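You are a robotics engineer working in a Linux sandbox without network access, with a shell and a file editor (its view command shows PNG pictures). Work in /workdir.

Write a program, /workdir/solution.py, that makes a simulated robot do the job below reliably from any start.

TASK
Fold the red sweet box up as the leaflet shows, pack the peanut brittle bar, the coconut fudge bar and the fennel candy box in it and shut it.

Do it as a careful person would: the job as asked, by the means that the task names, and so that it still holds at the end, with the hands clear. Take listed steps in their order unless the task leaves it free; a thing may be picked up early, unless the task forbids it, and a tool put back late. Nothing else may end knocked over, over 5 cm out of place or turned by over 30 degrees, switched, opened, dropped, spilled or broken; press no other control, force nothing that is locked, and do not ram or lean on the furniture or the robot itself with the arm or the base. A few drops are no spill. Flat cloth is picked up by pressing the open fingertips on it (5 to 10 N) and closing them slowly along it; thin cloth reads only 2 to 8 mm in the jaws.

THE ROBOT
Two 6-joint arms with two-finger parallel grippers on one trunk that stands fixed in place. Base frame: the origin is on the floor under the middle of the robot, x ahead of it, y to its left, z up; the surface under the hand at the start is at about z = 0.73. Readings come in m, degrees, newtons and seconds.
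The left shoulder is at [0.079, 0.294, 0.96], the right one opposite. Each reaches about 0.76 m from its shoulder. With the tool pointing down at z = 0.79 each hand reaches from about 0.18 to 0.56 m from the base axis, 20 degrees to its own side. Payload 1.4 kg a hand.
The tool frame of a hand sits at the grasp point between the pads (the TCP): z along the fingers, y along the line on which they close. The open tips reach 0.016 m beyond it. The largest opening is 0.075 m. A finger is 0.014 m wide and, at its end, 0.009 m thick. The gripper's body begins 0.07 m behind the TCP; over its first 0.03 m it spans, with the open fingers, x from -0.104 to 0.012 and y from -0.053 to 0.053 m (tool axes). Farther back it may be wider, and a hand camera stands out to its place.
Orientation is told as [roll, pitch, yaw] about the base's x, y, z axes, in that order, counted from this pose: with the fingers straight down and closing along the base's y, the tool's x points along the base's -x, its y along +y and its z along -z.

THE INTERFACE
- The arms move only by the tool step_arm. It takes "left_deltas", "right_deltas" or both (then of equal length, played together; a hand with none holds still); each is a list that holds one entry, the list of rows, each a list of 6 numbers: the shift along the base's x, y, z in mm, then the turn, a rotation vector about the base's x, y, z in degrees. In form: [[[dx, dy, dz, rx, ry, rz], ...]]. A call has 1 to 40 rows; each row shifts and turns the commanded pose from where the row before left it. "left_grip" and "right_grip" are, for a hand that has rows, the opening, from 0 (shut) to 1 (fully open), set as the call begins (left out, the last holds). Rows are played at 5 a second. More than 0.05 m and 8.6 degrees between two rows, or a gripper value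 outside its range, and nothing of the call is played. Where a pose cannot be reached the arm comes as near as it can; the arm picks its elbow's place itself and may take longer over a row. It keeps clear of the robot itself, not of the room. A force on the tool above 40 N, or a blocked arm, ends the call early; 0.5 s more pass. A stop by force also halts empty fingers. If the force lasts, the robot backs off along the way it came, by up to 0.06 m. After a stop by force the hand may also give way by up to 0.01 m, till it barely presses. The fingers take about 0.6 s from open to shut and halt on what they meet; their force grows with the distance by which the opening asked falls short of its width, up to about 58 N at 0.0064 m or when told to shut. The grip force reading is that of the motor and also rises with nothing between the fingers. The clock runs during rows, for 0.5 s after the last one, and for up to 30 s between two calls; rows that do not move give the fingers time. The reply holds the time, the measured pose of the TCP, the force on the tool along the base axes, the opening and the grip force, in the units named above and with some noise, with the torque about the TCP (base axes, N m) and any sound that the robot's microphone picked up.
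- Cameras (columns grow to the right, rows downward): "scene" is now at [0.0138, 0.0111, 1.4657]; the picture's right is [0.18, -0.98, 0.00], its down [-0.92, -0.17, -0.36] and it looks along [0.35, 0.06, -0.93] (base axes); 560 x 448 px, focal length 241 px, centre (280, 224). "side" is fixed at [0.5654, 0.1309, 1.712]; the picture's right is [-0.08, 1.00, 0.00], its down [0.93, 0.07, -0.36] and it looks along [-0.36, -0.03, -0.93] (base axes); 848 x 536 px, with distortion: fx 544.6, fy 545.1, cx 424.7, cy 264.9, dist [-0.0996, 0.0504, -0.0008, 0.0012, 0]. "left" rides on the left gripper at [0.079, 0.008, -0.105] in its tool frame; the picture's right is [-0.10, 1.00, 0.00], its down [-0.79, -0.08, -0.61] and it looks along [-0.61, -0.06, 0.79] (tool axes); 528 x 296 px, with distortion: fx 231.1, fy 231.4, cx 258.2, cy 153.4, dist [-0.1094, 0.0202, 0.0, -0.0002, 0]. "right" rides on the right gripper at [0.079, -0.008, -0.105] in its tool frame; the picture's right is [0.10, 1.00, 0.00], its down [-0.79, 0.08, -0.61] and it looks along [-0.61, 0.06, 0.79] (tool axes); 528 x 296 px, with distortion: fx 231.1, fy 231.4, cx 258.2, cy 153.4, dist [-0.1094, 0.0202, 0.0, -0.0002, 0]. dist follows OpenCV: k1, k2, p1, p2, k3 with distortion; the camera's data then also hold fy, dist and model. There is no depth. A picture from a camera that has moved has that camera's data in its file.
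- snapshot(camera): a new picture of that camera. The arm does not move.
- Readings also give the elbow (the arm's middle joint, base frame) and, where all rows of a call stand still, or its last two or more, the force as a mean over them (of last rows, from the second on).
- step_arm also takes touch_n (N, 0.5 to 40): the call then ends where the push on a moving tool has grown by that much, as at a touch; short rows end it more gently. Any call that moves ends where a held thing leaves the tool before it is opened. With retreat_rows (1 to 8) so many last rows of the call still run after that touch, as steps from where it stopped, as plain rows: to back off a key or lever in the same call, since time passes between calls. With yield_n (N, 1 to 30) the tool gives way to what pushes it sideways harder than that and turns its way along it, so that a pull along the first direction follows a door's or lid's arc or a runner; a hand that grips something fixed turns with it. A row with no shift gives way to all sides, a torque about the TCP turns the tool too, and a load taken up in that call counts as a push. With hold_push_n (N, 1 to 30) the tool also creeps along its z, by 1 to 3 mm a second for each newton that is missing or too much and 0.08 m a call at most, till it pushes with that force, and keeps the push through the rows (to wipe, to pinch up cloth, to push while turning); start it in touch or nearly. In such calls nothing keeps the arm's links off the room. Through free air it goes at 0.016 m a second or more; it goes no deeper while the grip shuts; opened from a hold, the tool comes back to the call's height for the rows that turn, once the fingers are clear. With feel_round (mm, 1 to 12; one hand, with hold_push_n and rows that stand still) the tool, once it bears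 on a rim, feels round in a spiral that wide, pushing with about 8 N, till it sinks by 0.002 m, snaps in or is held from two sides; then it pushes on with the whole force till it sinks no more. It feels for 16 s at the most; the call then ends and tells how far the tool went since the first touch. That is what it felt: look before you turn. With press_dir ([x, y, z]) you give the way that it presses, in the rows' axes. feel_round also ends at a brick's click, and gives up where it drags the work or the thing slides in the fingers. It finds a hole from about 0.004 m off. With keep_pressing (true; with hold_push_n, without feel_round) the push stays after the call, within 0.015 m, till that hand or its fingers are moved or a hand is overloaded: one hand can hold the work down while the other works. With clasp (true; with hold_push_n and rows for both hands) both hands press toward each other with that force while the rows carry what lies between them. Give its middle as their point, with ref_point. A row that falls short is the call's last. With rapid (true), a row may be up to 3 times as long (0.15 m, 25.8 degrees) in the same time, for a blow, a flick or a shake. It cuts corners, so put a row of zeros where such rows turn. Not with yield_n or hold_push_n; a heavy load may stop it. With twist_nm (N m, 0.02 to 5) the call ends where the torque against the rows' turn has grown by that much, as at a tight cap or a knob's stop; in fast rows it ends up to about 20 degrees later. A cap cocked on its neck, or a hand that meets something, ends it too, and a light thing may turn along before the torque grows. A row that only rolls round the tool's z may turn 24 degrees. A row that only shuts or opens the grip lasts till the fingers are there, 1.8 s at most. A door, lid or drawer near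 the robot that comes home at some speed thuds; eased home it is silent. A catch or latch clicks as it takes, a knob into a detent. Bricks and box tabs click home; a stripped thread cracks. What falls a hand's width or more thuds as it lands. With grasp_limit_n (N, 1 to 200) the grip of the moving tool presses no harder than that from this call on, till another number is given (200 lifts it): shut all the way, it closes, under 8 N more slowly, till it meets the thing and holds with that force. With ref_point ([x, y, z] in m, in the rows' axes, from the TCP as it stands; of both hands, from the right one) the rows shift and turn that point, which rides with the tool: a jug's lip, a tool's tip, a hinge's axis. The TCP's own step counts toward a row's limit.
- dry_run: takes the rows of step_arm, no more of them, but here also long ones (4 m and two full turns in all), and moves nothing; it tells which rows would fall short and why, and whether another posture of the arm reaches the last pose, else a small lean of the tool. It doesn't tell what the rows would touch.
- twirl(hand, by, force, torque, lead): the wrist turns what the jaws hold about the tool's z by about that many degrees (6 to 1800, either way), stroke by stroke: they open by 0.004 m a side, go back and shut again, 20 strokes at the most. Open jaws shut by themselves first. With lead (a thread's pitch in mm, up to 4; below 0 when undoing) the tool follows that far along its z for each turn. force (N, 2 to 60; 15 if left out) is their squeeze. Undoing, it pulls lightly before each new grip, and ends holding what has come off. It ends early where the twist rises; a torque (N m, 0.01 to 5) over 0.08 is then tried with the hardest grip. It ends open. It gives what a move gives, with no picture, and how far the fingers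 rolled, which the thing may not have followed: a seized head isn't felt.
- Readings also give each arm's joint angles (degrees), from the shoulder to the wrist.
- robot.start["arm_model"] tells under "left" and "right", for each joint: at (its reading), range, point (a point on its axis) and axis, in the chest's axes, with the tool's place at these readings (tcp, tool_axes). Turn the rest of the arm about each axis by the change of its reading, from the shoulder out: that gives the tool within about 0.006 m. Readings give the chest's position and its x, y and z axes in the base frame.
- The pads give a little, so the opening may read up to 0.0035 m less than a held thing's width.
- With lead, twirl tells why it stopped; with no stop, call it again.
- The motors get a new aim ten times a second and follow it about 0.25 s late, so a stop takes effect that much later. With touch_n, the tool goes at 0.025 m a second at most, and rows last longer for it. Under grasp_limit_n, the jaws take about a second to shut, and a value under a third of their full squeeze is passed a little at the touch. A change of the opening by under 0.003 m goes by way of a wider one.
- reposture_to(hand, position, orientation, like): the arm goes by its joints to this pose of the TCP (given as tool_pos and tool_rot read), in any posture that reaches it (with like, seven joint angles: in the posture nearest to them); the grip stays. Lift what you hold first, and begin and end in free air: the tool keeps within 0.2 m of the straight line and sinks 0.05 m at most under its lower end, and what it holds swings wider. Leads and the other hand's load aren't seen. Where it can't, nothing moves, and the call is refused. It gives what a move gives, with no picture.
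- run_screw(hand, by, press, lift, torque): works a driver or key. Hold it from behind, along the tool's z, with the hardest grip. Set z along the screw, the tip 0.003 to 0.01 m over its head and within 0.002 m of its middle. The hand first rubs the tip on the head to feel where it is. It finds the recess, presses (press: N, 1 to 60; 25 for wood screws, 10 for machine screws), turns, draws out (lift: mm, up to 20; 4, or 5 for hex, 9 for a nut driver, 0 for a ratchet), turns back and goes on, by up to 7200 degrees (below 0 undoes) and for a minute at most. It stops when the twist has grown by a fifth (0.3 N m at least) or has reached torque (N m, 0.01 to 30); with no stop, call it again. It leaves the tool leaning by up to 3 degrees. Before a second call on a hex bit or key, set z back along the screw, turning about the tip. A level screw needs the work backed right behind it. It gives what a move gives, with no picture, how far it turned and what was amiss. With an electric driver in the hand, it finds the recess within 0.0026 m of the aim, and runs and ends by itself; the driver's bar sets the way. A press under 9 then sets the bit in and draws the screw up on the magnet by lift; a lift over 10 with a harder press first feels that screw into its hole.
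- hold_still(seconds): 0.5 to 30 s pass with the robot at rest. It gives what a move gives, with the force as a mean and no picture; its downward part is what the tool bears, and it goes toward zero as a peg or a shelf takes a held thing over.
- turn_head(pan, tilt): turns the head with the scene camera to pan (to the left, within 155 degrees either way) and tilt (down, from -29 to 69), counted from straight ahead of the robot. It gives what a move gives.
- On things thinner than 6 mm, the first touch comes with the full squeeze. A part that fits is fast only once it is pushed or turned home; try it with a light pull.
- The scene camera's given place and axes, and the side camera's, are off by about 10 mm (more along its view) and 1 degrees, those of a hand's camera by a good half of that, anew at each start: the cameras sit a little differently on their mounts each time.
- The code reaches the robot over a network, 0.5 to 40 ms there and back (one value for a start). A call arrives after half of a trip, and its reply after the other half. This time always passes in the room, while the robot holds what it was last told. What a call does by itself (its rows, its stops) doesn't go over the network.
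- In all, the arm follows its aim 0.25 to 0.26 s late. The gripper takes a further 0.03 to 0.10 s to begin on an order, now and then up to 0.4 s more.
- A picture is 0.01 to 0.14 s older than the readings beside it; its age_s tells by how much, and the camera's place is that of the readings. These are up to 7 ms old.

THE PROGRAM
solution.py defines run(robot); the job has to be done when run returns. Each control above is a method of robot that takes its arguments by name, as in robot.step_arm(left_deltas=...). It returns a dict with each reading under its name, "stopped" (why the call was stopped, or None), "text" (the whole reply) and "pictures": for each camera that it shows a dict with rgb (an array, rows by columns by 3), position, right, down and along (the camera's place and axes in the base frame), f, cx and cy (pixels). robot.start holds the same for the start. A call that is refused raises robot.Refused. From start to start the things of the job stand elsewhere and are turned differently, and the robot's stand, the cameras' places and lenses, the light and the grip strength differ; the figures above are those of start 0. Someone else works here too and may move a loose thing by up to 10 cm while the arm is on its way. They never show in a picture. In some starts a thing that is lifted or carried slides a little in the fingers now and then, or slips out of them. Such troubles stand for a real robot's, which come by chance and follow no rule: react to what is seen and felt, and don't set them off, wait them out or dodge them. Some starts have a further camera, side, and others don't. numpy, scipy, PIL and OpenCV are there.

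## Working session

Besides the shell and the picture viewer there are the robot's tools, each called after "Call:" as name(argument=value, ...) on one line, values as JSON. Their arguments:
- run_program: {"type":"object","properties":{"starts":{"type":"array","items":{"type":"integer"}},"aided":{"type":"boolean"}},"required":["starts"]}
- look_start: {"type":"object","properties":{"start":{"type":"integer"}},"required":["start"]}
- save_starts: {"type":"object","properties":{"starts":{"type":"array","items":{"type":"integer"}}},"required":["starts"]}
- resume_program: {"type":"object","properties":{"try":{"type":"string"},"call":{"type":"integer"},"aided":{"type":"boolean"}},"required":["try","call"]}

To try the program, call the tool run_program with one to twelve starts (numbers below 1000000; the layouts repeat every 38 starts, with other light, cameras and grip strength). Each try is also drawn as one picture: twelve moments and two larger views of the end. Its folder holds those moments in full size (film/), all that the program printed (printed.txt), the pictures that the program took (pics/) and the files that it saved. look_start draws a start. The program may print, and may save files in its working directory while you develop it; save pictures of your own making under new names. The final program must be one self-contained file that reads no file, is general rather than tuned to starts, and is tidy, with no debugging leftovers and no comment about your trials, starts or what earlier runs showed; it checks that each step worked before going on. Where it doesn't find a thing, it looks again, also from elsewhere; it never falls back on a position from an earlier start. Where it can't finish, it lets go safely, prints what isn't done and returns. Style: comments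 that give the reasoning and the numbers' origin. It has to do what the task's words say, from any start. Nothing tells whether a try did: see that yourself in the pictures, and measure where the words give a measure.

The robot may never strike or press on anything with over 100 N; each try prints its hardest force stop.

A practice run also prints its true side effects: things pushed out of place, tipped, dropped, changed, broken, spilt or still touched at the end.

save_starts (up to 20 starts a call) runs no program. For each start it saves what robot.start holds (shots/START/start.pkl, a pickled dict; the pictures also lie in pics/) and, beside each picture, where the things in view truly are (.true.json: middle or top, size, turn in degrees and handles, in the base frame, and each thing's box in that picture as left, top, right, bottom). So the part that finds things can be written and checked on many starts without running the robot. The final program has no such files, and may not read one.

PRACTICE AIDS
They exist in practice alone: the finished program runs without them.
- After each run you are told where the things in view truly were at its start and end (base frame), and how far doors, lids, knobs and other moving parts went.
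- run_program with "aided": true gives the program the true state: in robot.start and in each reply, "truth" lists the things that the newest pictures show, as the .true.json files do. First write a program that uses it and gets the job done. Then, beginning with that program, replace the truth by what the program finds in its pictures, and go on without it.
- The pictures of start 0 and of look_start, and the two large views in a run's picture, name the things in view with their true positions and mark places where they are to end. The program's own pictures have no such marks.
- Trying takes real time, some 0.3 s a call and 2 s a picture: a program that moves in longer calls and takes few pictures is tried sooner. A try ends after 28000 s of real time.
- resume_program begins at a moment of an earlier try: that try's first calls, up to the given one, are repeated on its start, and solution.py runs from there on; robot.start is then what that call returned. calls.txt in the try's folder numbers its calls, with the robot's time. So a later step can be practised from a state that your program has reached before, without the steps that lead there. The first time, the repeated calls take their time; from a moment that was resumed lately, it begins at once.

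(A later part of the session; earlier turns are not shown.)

```bash
cd /workdir; python3 -c "
from PIL import Image
for k in range(2):
    W=Image.new('RGB',(848*2,536*3))
    for i in range(6):
        W.paste(Image.open(f'shots/{k*6+i+1}/pics/000_side.png'),((i%2)*848,(i//2)*536))
    W.save(f'v/s{k}.png')
W=Image.new('RGB',(560*4,448*3))
for i,s in enumerate([16,17,18,22,23,28,31,32,34,35,36,26]):
    W.paste(Image.open(f'shots/{s}/pics/000_scene.png'),((i%4)*560,(i//4)*448))
W.save('v/m1.png')
"
```

```text
(no output)
```

View /workdir/v/s0.png

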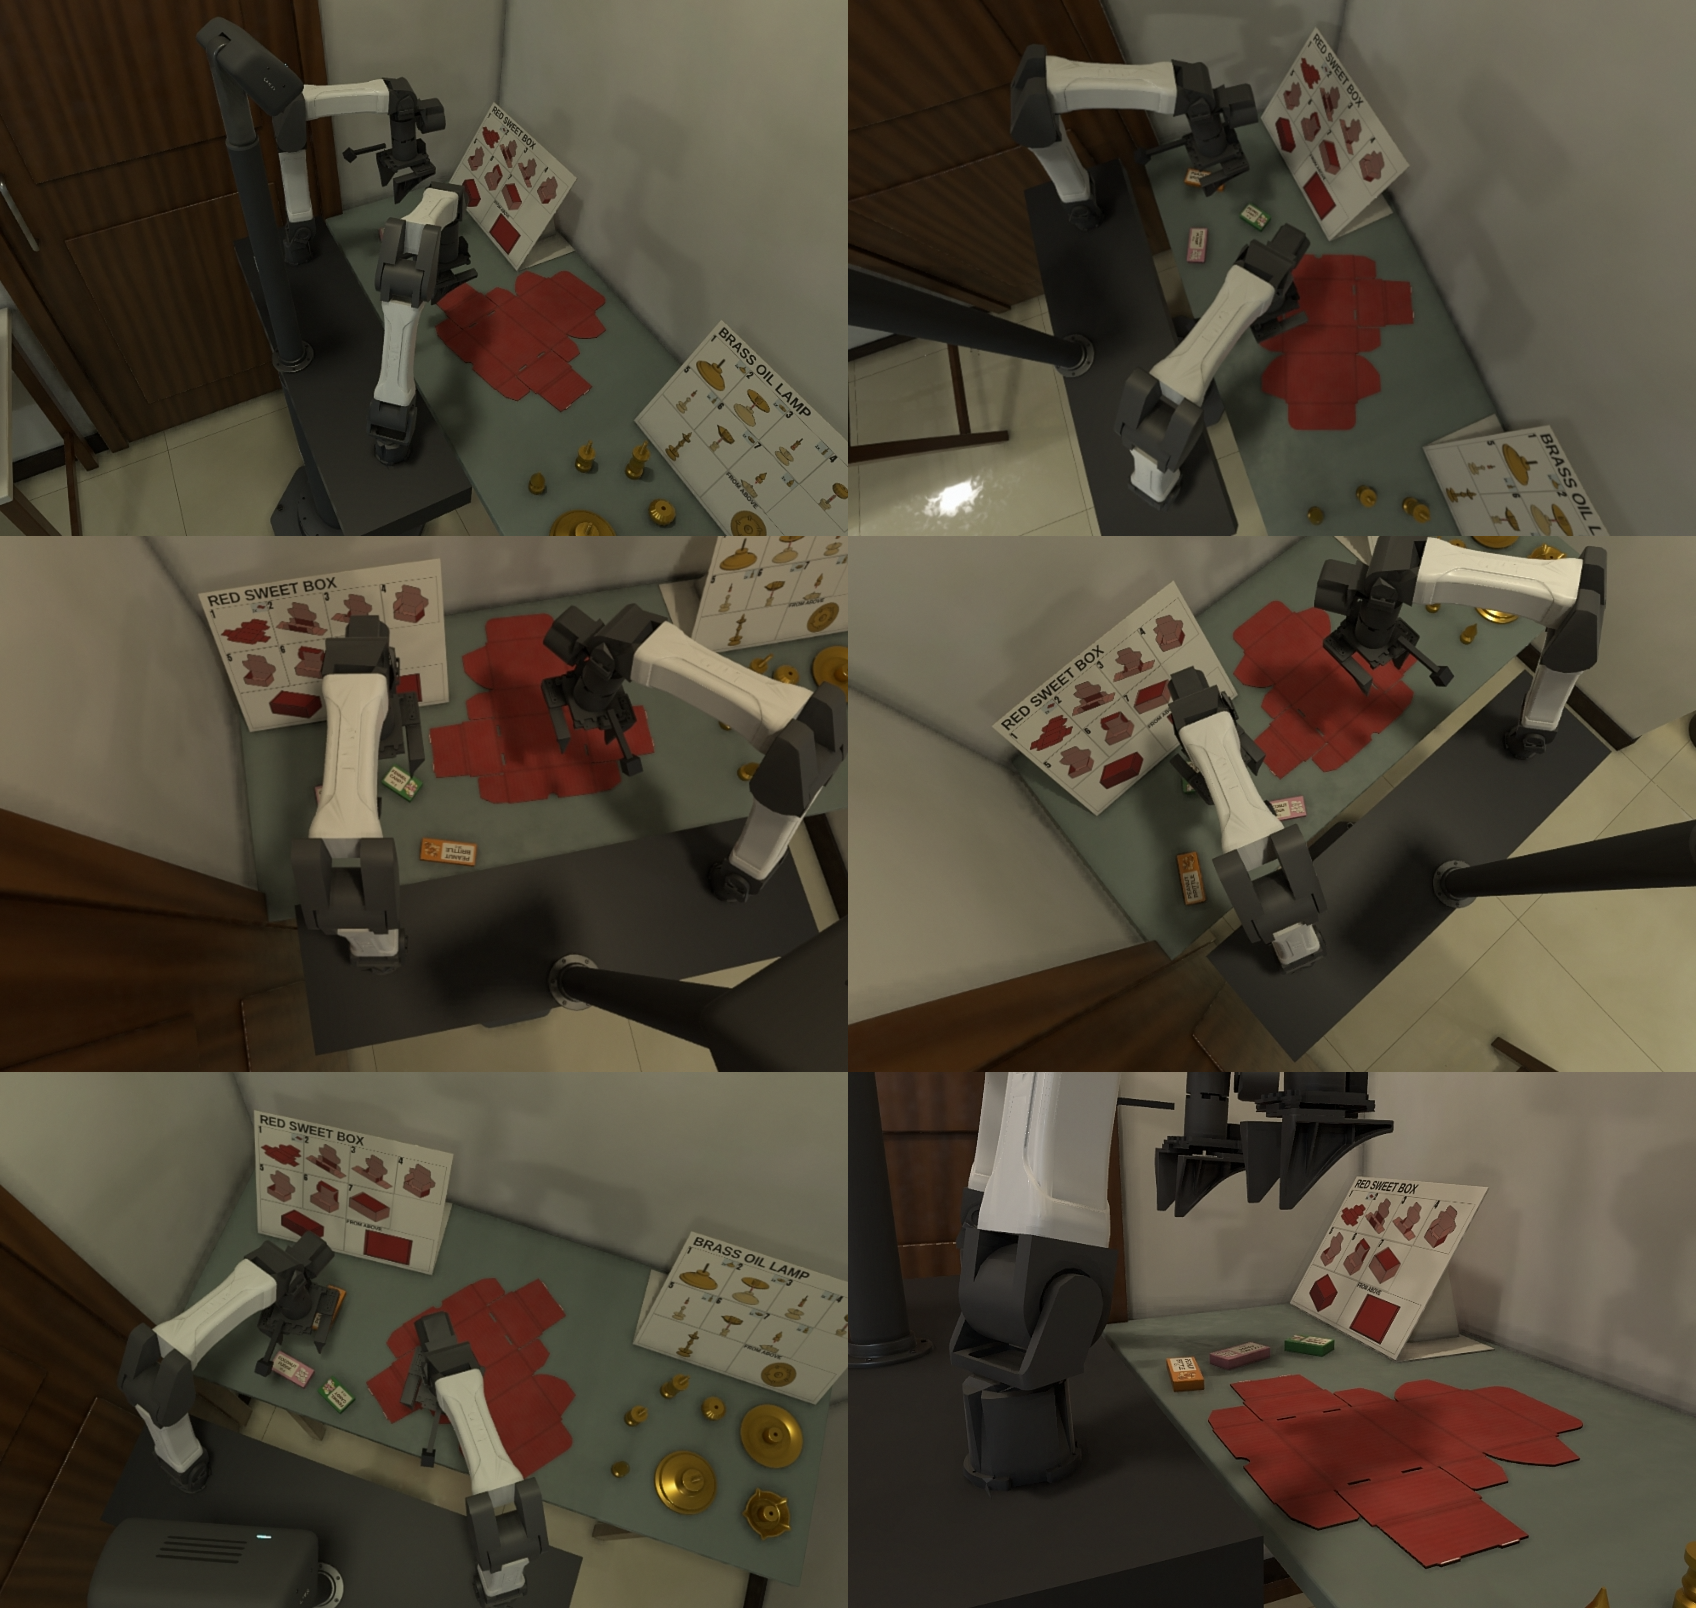

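View /workdir/v/m1.png

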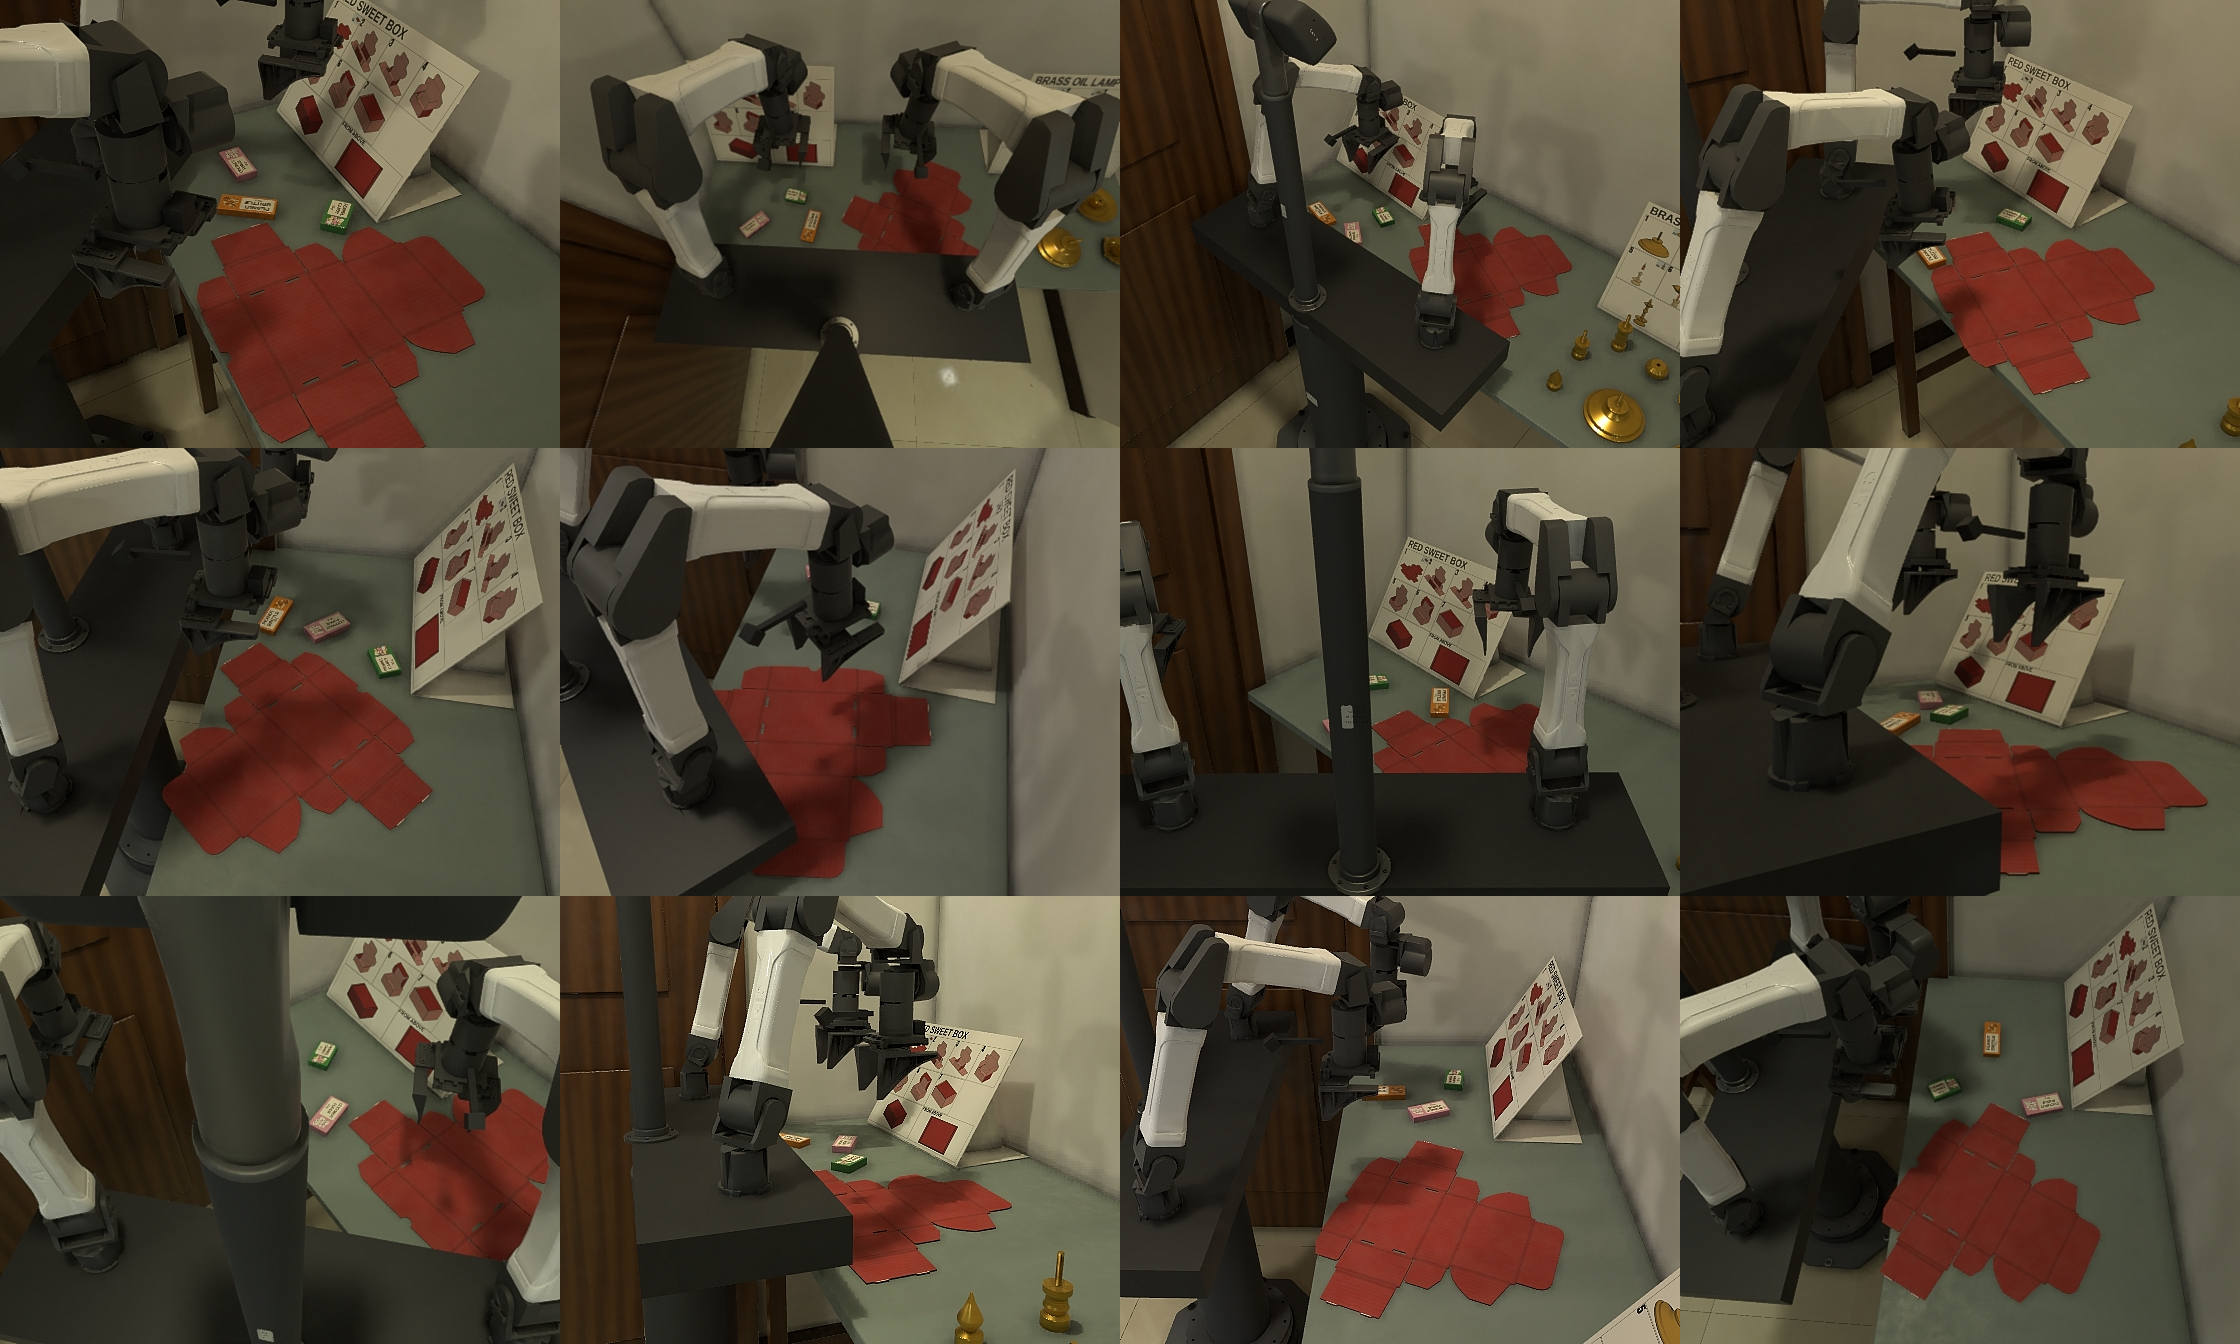

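```bash
cd /workdir; cat > solution.py <<'E'
import numpy as np, time, os
from scipy.spatial.transform import Rotation as Rot
def run(robot):
    print(os.getcwd(), [a for a in dir(robot) if not a.startswith('_')])
    def show(r):
        print(r['text']); print(list(r.keys()), list(r.get('pictures',{}))); print()
    t=time.time()
    r=robot.step_arm(left_deltas=[[[0,8,4,0,-2.5,0]]*10]); show(r); print(time.time()-t)
    r=robot.snapshot(camera='left'); show(r); print(time.time()-t)
    r=robot.step_arm(left_deltas=[[[0,0,0,0,0,0]]*3]); show(r)
    r=robot.step_arm(left_deltas=[[[0,0,0,0,0,0]]*3]); show(r)
    r=robot.step_arm(left_deltas=[[[0,0,0,0,0,0]]*3]); show(r)
    r=robot.step_arm(left_deltas=[[[8,8,0,0,0,0]]*10]); show(r)
    r=robot.snapshot(camera='left')
    r=robot.step_arm(left_deltas=[[[0,-10,0,0,0,0]]*10]); show(r)
    r=robot.snapshot(camera='left')
    r=robot.step_arm(left_deltas=[[[0,-10,0,0,0,0]]*10]); show(r)
    r=robot.snapshot(camera='left')
    r=robot.step_arm(left_deltas=[[[-3,0,-7,0,0,0]]*10]); show(r)
    r=robot.snapshot(camera='left')
    r=robot.step_arm(left_deltas=[[[0,10,0,0,0,0]]*10]); show(r)
    r=robot.snapshot(camera='left')
    r=robot.step_arm(left_deltas=[[[0,10,0,0,0,0]]*10]); show(r)
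    r=robot.snapshot(camera='left')
    print(r.get('truth'))
E
```

```text
(no output)
```

Call:
run_program(starts=[0], aided=true)

```text
start 0: the program ran to its end; ended at 21 s after 17 calls; force stops 0; side effects: none; picture: runs/003_start0/film.png
truly, at the start (base frame, m): red sweet box middle [0.247, -0.122, 0.731], turned -100.0 degrees; peanut brittle bar middle [0.206, 0.163, 0.738], turned -84.0 degrees; red sweet box inside top [0.251, -0.122, 0.733], turned -100.0 degrees; coconut fudge bar middle [0.42, 0.113, 0.738], turned -56.0 degrees; fennel candy box middle [0.379, 0.225, 0.739], turned -71.0 degrees; red sweet box left inner wall middle [0.28, 0.073, 0.731], turned to 0.0 degrees (shut 90.0, open 0.0); red sweet box back wall middle [0.338, -0.137, 0.731], turned to -0.0 degrees (shut 90.0, open 0.0); leaflet middle [0.583, 0.267, 0.863], turned -88.0 degrees; red sweet box left wall top middle [0.274, 0.038, 0.731], turned to 0.0 degrees (shut 90.0, open 0.0); red sweet box left back ear middle [0.355, -0.022, 0.731], turned to 0.0 degrees (shut 90.0, open 0.0); red sweet box lid middle [0.426, -0.152, 0.731], turned to -0.0 degrees (shut 90.0, open 0.0); red sweet box right back ear middle [0.317, -0.251, 0.731], turned to 0.0 degrees (shut 90.0, open 0.0); red sweet box left outer wall middle [0.268, 0.002, 0.731], turned to -0.0 degrees (shut 90.0, open 0.0); red sweet box right outer wall middle [0.226, -0.246, 0.731], turned to -0.0 degrees (shut 90.0, open 0.0); red sweet box left lid wing middle [0.444, -0.047, 0.731], turned to 0.0 degrees (shut 90.0, open 0.0); red sweet box right lid wing middle [0.409, -0.257, 0.731], turned to 0.0 degrees (shut 90.0, open 0.0)
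truly, at the end (base frame, m): red sweet box middle [0.247, -0.122, 0.731], turned -100.0 degrees; peanut brittle bar middle [0.206, 0.163, 0.738], turned -84.0 degrees; red sweet box inside top [0.251, -0.122, 0.733], turned -100.0 degrees; coconut fudge bar middle [0.42, 0.113, 0.738], turned -56.0 degrees; fennel candy box middle [0.379, 0.225, 0.739], turned -71.0 degrees; leaflet middle [0.583, 0.267, 0.863], turned -88.0 degrees; red sweet box back wall middle [0.338, -0.137, 0.731], turned to -0.0 degrees (shut 90.0, open 0.0); red sweet box left back ear middle [0.355, -0.022, 0.731], turned to 0.0 degrees (shut 90.0, open 0.0); red sweet box lid middle [0.426, -0.152, 0.731], turned to -0.0 degrees (shut 90.0, open 0.0); red sweet box right back ear middle [0.317, -0.251, 0.731], turned to 0.0 degrees (shut 90.0, open 0.0); red sweet box left outer wall middle [0.268, 0.002, 0.731], turned to -0.0 degrees (shut 90.0, open 0.0); red sweet box right outer wall middle [0.226, -0.246, 0.731], turned to -0.0 degrees (shut 90.0, open 0.0); red sweet box left lid wing middle [0.444, -0.047, 0.731], turned to 0.0 degrees (shut 90.0, open 0.0); red sweet box right lid wing middle [0.409, -0.257, 0.731], turned to 0.0 degrees (shut 90.0, open 0.0); red sweet box front wall middle [0.157, -0.107, 0.731], turned to -0.0 degrees (shut 90.0, open 0.0); red sweet box left wall top middle [0.274, 0.038, 0.731], turned to 0.0 degrees (shut 90.0, open 0.0)
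truly, parts that move: red sweet box left inner wall turns from 90 (shut) to 0 (open) degrees: 0 at the start, 0 to 0 on the way, 0 at the end; red sweet box back wall turns from 90 (shut) to 0 (open) degrees: -0 at the start, -0 to -0 on the way, -0 at the end; red sweet box left wall top turns from 90 (shut) to 0 (open) degrees: 0 at the start, 0 to 0 on the way, 0 at the end; red sweet box left back ear turns from 90 (shut) to 0 (open) degrees: 0 at the start, 0 to 0 on the way, 0 at the end; red sweet box lid turns from 90 (shut) to 0 (open) degrees: -0 at the start, -0 to -0 on the way, -0 at the end; red sweet box right back ear turns from 90 (shut) to 0 (open) degrees: 0 at the start, 0 to 0 on the way, 0 at the end; red sweet box left outer wall turns from 90 (shut) to 0 (open) degrees: -0 at the start, -0 to -0 on the way, -0 at the end; red sweet box right outer wall turns from 90 (shut) to 0 (open) degrees: -0 at the start, -0 to -0 on the way, -0 at the end
 -100.0}, {'name': 'coconut fudge bar', 'centre': [0.42, 0.113, 0.738], 'size': [0.09, 0.044, 0.017], 'yaw': -56.0, 'tilt': 0, 'foot_top_z': [0.73, 0.747]}, {'name': 'fennel candy box', 'centre': [0.379, 0.225, 0.739], 'size': [0.07, 0.046, 0.018], 'yaw': -71.0, 'tilt': 0, 'foot_top_z': [0.73, 0.748]}, {'name': 'leaflet', 'centre': [0.583, 0.267, 0.863], 'size': [0.42, 0.193, 0.265], 'yaw': -88.0, 'tilt': 0, 'foot_top_z': [0.73, 0.995]}, {'name': 'red sweet box back wall', 'centre': [0.338, -0.137, 0.731], 'moves': 'turns', 'axis': [-0.17, -0.99, 0.0], 'pivot': [0.305, -0.132, 0.731], 'now': -0.0, 'shut_open': [90.0, 0.0]}, {'name': 'red sweet box left back ear', 'centre': [0.355, -0.022, 0.731], 'handles': [[0.355, -0.001, 0.731]], 'moves': 'turns', 'axis': [0.99, -0.17, 0.0], 'pivot': [0.353, -0.048, 0.731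], 'now': 0.0, 'shut_open': [90.0, 0.0]}, {'name': 'red sweet box lid', 'centre': [0.426, -0.152, 0.731], 'moves': 'turns', 'axis': [-0.17, -0.99, 0.0], 'pivot': [0.369, -0.142, 0.731], 'now': -0.0, 'shut_open': [90.0, 0.0]}, {'name': 'red sweet box right back ear', 'centre': [0.317, -0.251, 0.731], 'handles': [[0.31, -0.271, 0.731]], 'moves': 'turns', 'axis': [-0.99, 0.17, 0.0], 'pivot': [0.323, -0.226, 0.731], 'now': 0.0, 'shut_open': [90.0, 0.0]}, {'name': 'red sweet box left outer wall', 'centre': [0.268, 0.002, 0.731], 'moves': 'turns', 'axis': [0.99, -0.17, 0.0], 'pivot': [0.263, -0.03, 0.731], 'now': -0.0, 'shut_open': [90.0, 0.0]}, {'name': 'red sweet box right outer wall', 'centre': [0.226, -0.246, 0.731], 'moves': 'turns', 'axis': [-0.99, 0.17, 0.0], 'pivot': [0.232, -0.214, 0.731], 'now': -0.0, 'shut_open': [90.0, 0.0]}, {'name': 'red sweet box left lid wing', 'centre': [0.444, -0.047, 0.731], 'handles': [[0.46, -0.026, 0.731]], 'moves': 'turns', 'axis': [0.99, -0.17, 0.0], 'pivot': [0.438, -0.071, 0.731], 'now': 0.0, 'shut_open': [90.0, 0.0]}, {'name': 'red sweet box right lid wing', 'centre': [0.409, -0.257, 0.731], 'handles': [[0.417, -0.282, 0.731]], 'moves': 'turns', 'axis': [-0.99, 0.17, 0.0], 'pivot': [0.411, -0.232, 0.731], 'now': 0.0, 'shut_open': [90.0, 0.0]}, {'name': 'red sweet box front wall', 'centre': [0.157, -0.107, 0.731], 'moves': 'turns', 'axis': [0.17, 0.99, 0.0], 'pivot': [0.189, -0.112, 0.731], 'now': -0.0, 'shut_open': [90.0, 0.0]}, {'name': 'red sweet box left wall top', 'centre': [0.274, 0.038, 0.731], 'moves': 'turns', 'axis': [0.99, -0.17, 0.0], 'pivot': [0.273, 0.034, 0.731], 'now': 0.0, 'shut_open': [90.0, 0.0]}]
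```

```bash
cd /workdir; ls -R runs/003_start0 | head -60; head -c 5000 runs/003_start0/printed.txt; cat runs/003_start0/calls.txt
```

```text
runs/003_start0:
calls.txt
film
film.png
pics
printed.txt
solution.py

runs/003_start0/film:
00_0s.png
01_0s.png
02_6s.png
03_6s.png
04_11s.png
05_11s.png
06_16s.png
07_16s.png
08_21s.png
09_21s.png
10_21s.png
11_21s.png

runs/003_start0/pics:
000_left.json
000_left.png
000_right.json
000_right.png
000_scene.json
000_scene.png
000_side.json
000_side.png
002_left.json
002_left.png
008_left.json
008_left.png
011_left.json
011_left.png
013_left.json
013_left.png
016_left.json
016_left.png
018_left.json
018_left.png
021_left.json
021_left.png
/workdir/runs/003_start0 ['Refused', 'start']
clock: 2.7
left_tool_pos: [0.3484, 0.2672, 0.9823]
left_tool_rot: [0.5, -24.7, -0.2]
left_force: [1.3, -1.6, 1.5]
left_torque: [0.01, 0.08, 0.06]
left_gripper_width: 0.0751
left_finger_force: 0.2
left_joint angles: [7.5, -9.1, 0.0, 113.3, 51.4, 93.5, 6.6]
left_elbow: [0.0371, 0.3023, 1.2218]
right_tool_pos: [0.3134, -0.1197, 0.9937]
right_tool_rot: [-0.1, -0.6, 0.1]
right_force: [0.4, 0.4, 0.0]
right_torque: [-0.04, 0.02, -0.01]
right_gripper_width: 0.0752
right_finger_force: 0.0
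right_joint angles: [31.4, 16.3, 0.0, 82.6, 80.6, 90.4, 31.3]
right_elbow: [0.1398, -0.2518, 1.2106]
left joints allow a turn about the tool's z of: [130.0, -110.0]
chest position: [-0.0001, -0.0, 0.96]
chest axes: [[1.0, 0.0, 0.0], [0.0, 1.0, 0.0], [0.0, 0.0, 1.0]]
head pan, tilt: [10.5, 69.2]
['stopped', 'text', 'clock', 'left_tool_pos', 'left_tool_rot', 'left_force', 'left_torque', 'left_gripper_width', 'left_finger_force', 'left_joint angles', 'left_elbow', 'right_tool_pos', 'right_tool_rot', 'right_force', 'right_torque', 'right_gripper_width', 'right_finger_force', 'right_joint angles', 'right_elbow', "left joints allow a turn about the tool's z of", 'chest position', 'chest axes', 'head pan, tilt', 'truth', 'pictures'] []

2.4628121852874756
taken
['stopped', 'text', 'taken', 'truth', 'pictures'] ['left']

3.307326078414917
clock: 3.8
left_tool_pos: [0.3484, 0.2674, 0.9822]
left_tool_rot: [0.5, -24.7, -0.2]
left_force: [2.6, -1.2, 1.3]
left_mean force: [2.22, -1.28, 1.52]
left_torque: [0.04, 0.04, 0.06]
left_gripper_width: 0.0751
left_finger_force: 0.1
left_joint angles: [7.5, -9.1, 0.0, 113.3, 51.4, 93.5, 6.6]
left_elbow: [0.0371, 0.3023, 1.2218]
right_tool_pos: [0.3134, -0.1197, 0.9937]
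right_tool_rot: [-0.1, -0.6, 0.1]
right_force: [0.0, 0.3, -0.7]
right_mean force: [0.16, 0.11, 0.05]
right_torque: [-0.01, 0.01, 0.02]
right_gripper_width: 0.0752
right_finger_force: 0.0
right_joint angles: [31.4, 16.3, 0.0, 82.6, 80.6, 90.4, 31.3]
right_elbow: [0.1398, -0.2518, 1.2106]
left joints allow a turn about the tool's z of: [130.0, -110.0]
chest position: [-0.0001, -0.0, 0.96]
chest axes: [[1.0, 0.0, 0.0], [0.0, 1.0, 0.0], [0.0, 0.0, 1.0]]
head pan, tilt: [10.5, 69.2]
['stopped', 'text', 'clock', 'left_tool_pos', 'left_tool_rot', 'left_force', 'left_mean force', 'left_torque', 'left_gripper_width', 'left_finger_force', 'left_joint angles', 'left_elbow', 'right_tool_pos', 'right_tool_rot', 'right_force', 'right_mean force', 'right_torque', 'right_gripper_width', 'right_finger_force', 'right_joint angles', 'right_elbow', "left joints allow a turn about the tool's z of", 'chest position', 'chest axes', 'head pan, tilt', 'truth', 'pictures'] []

clock: 5.0
left_tool_pos: [0.3483, 0.2674, 0.9822]
left_tool_rot: [0.5, -24.7, -0.2]
left_force: [2.0, -0.3, 2.0]
left_mean force: [2.68, -1.1, 1.5]
left_torque: [0.03, 0.05, -0.01]
left_gripper_width: 0.0751
left_finger_force: 0.1
left_joint angles: [7.5, -9.1, 0.0, 113.3, 51.4, 93.5, 6.6]
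left_elbow: [0.0371, 0.3023, 1.2218]
right_tool_pos: [0.3134, -0.1197, 0.9937]
right_tool_rot: [-0.1, -0.6, 0.1]
right_force: [0.1, -0.4, -0.6]
right_mean force: [0.01, 0.2, 0.17]
right_torque: [-0.01, 0.0, 0.0]
right_gripper_width: 0.0752
right_finger_force: 0.0
right_joint angles: [31.4, 16.3, 0.0, 82.6, 80.6, 90.4, 31.3]
right_elbow: [0.1398, -0.2518, 1.2106]
left joints allow a turn about the tool's z of: [130.0, -110.0]
chest position: [-0.0001, -0.0, 0.96]
chest axes: [[1.0, 0.0, 0.0], [0.0, 1.0, 0.0], [0.0, 0.0, 1.0]]
head pan, tilt: [10.5, 69.2]
['stopped', 'text', 'clock', 'left_tool_pos', 'left_tool_rot', 'left_force', 'left_mean force', 'left_torque', 'left_gripper_width', 'left_finger_force', 'left_joint angles', 'left_elbow', 'right_tool_pos', 'right_tool_rot', 'right_force', 'right_mean force', 'right_torque', 'right_gripper_width', 'right_finger_force', 'right_joint angles', 'right_elbow', "left joints allow a turn about the tool's z of", 'chest position', 'chest axes', 'head pan, tilt', 'truth', 'pictures'] []

clock: 6.1
left_tool_pos: [0.3483, 0.2674, 0.9822]
left_tool_rot: [0.5, -24.7, -0.2]
left_force: [2.3, -0.6, 1.7]
left_mean force: [2.41, -1.09, 1.52]
left_torque: [0.0, 0.02, -0.02]
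left_gripper_width: 0.0751
left_finger_force: 0.1
left_joint angles: [7.5, -9.1, 0.0, 113.3, 51.4, 93.5, 6.6]
left_elbow: [0.0371, 0.3023, 1.2218]
right_tool_pos: [0.3134, -0.1197, 0.9937]
right_tool_rot: [-0.1, -0.6, 0.1]
right_force: [-0.5, 0.0, 0.1]
right_mean force: [-0.08, -0.02, 0.06]
right_torque: [-0.01, -0.01, 0.01]
right_gripper_width: 0.0752
right_finger_force: 0.1
right_joint angles: [31.4, 16.3, 0.0, 82.6, 80.6, 90.4, 31.3]
right_elbow: [0.1398, -0.2518, 1.2106]
left joints allow a turn about the tool's z of: [130.0, -110.0]
chest position: [-0.0001, -0.0, 0.96]
chest axes: [[1.0, 0.0, 0.0], [0.0, 1.0, 0.0], [0.0, 0.0, 1.0]]
head pan, tilt: [10.5, 69.2]
['stopped', 'text', 'clock', 'left_tool_pos', 'left_tool_rot', 'left_force', 'left_mean force',1 2.7 s step_arm
2 2.7 s snapshot
3 3.8 s step_arm
4 5.0 s step_arm
5 6.1 s step_arm
6 8.6 s step_arm
7 8.6 s snapshot
8 11.1 s step_arm
9 11.1 s snapshot
10 13.6 s step_arm
11 13.7 s snapshot
12 16.2 s step_arm
13 16.2 s snapshot
14 18.7 s step_arm
15 18.7 s snapshot
16 21.2 s step_arm
17 21.2 s snapshot
```

View /workdir/runs/003_start0/film.png

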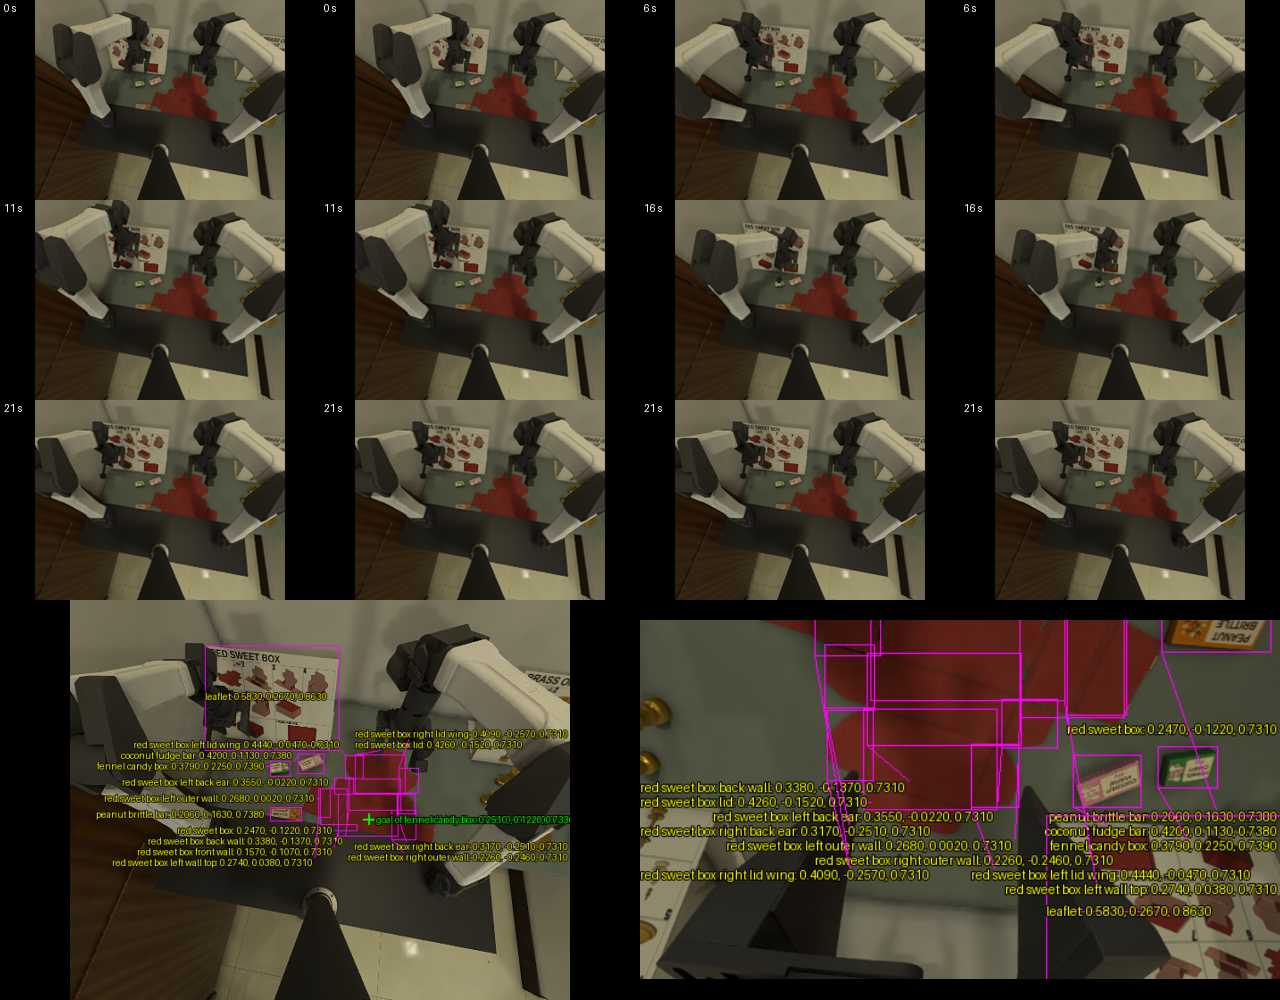

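```bash
cd /workdir; cat > mont.py <<'E'
import sys
from PIL import Image, ImageDraw
def mont(files,out,cols=3,scale=1.0,rot=False):
    ims=[Image.open(f).convert('RGB') for f in files]
    if rot: ims=[i.rotate(180) for i in ims]
    ims=[i.resize((int(i.width*scale),int(i.height*scale)),Image.LANCZOS) for i in ims]
    w=max(i.width for i in ims);h=max(i.height for i in ims)
    rows=(len(ims)+cols-1)//cols
    W=Image.new('RGB',(w*cols,h*rows))
    for k,i in enumerate(ims):
        ImageDraw.Draw(i).text((3,3),files[k].split('/')[-1],fill=(255,255,0))
        W.paste(i,((k%cols)*w,(k//cols)*h))
    W.save(out)
if __name__=='__main__':
    out,cols,scale,rot=sys.argv[1:5]
    mont(sys.argv[5:],out,int(cols),float(scale),rot=='1')
E
python3 mont.py v/a.png 2 1.7 1 runs/003_start0/pics/0{02,08,11,13,16,18}_left.png
```

```text
(no output)
```

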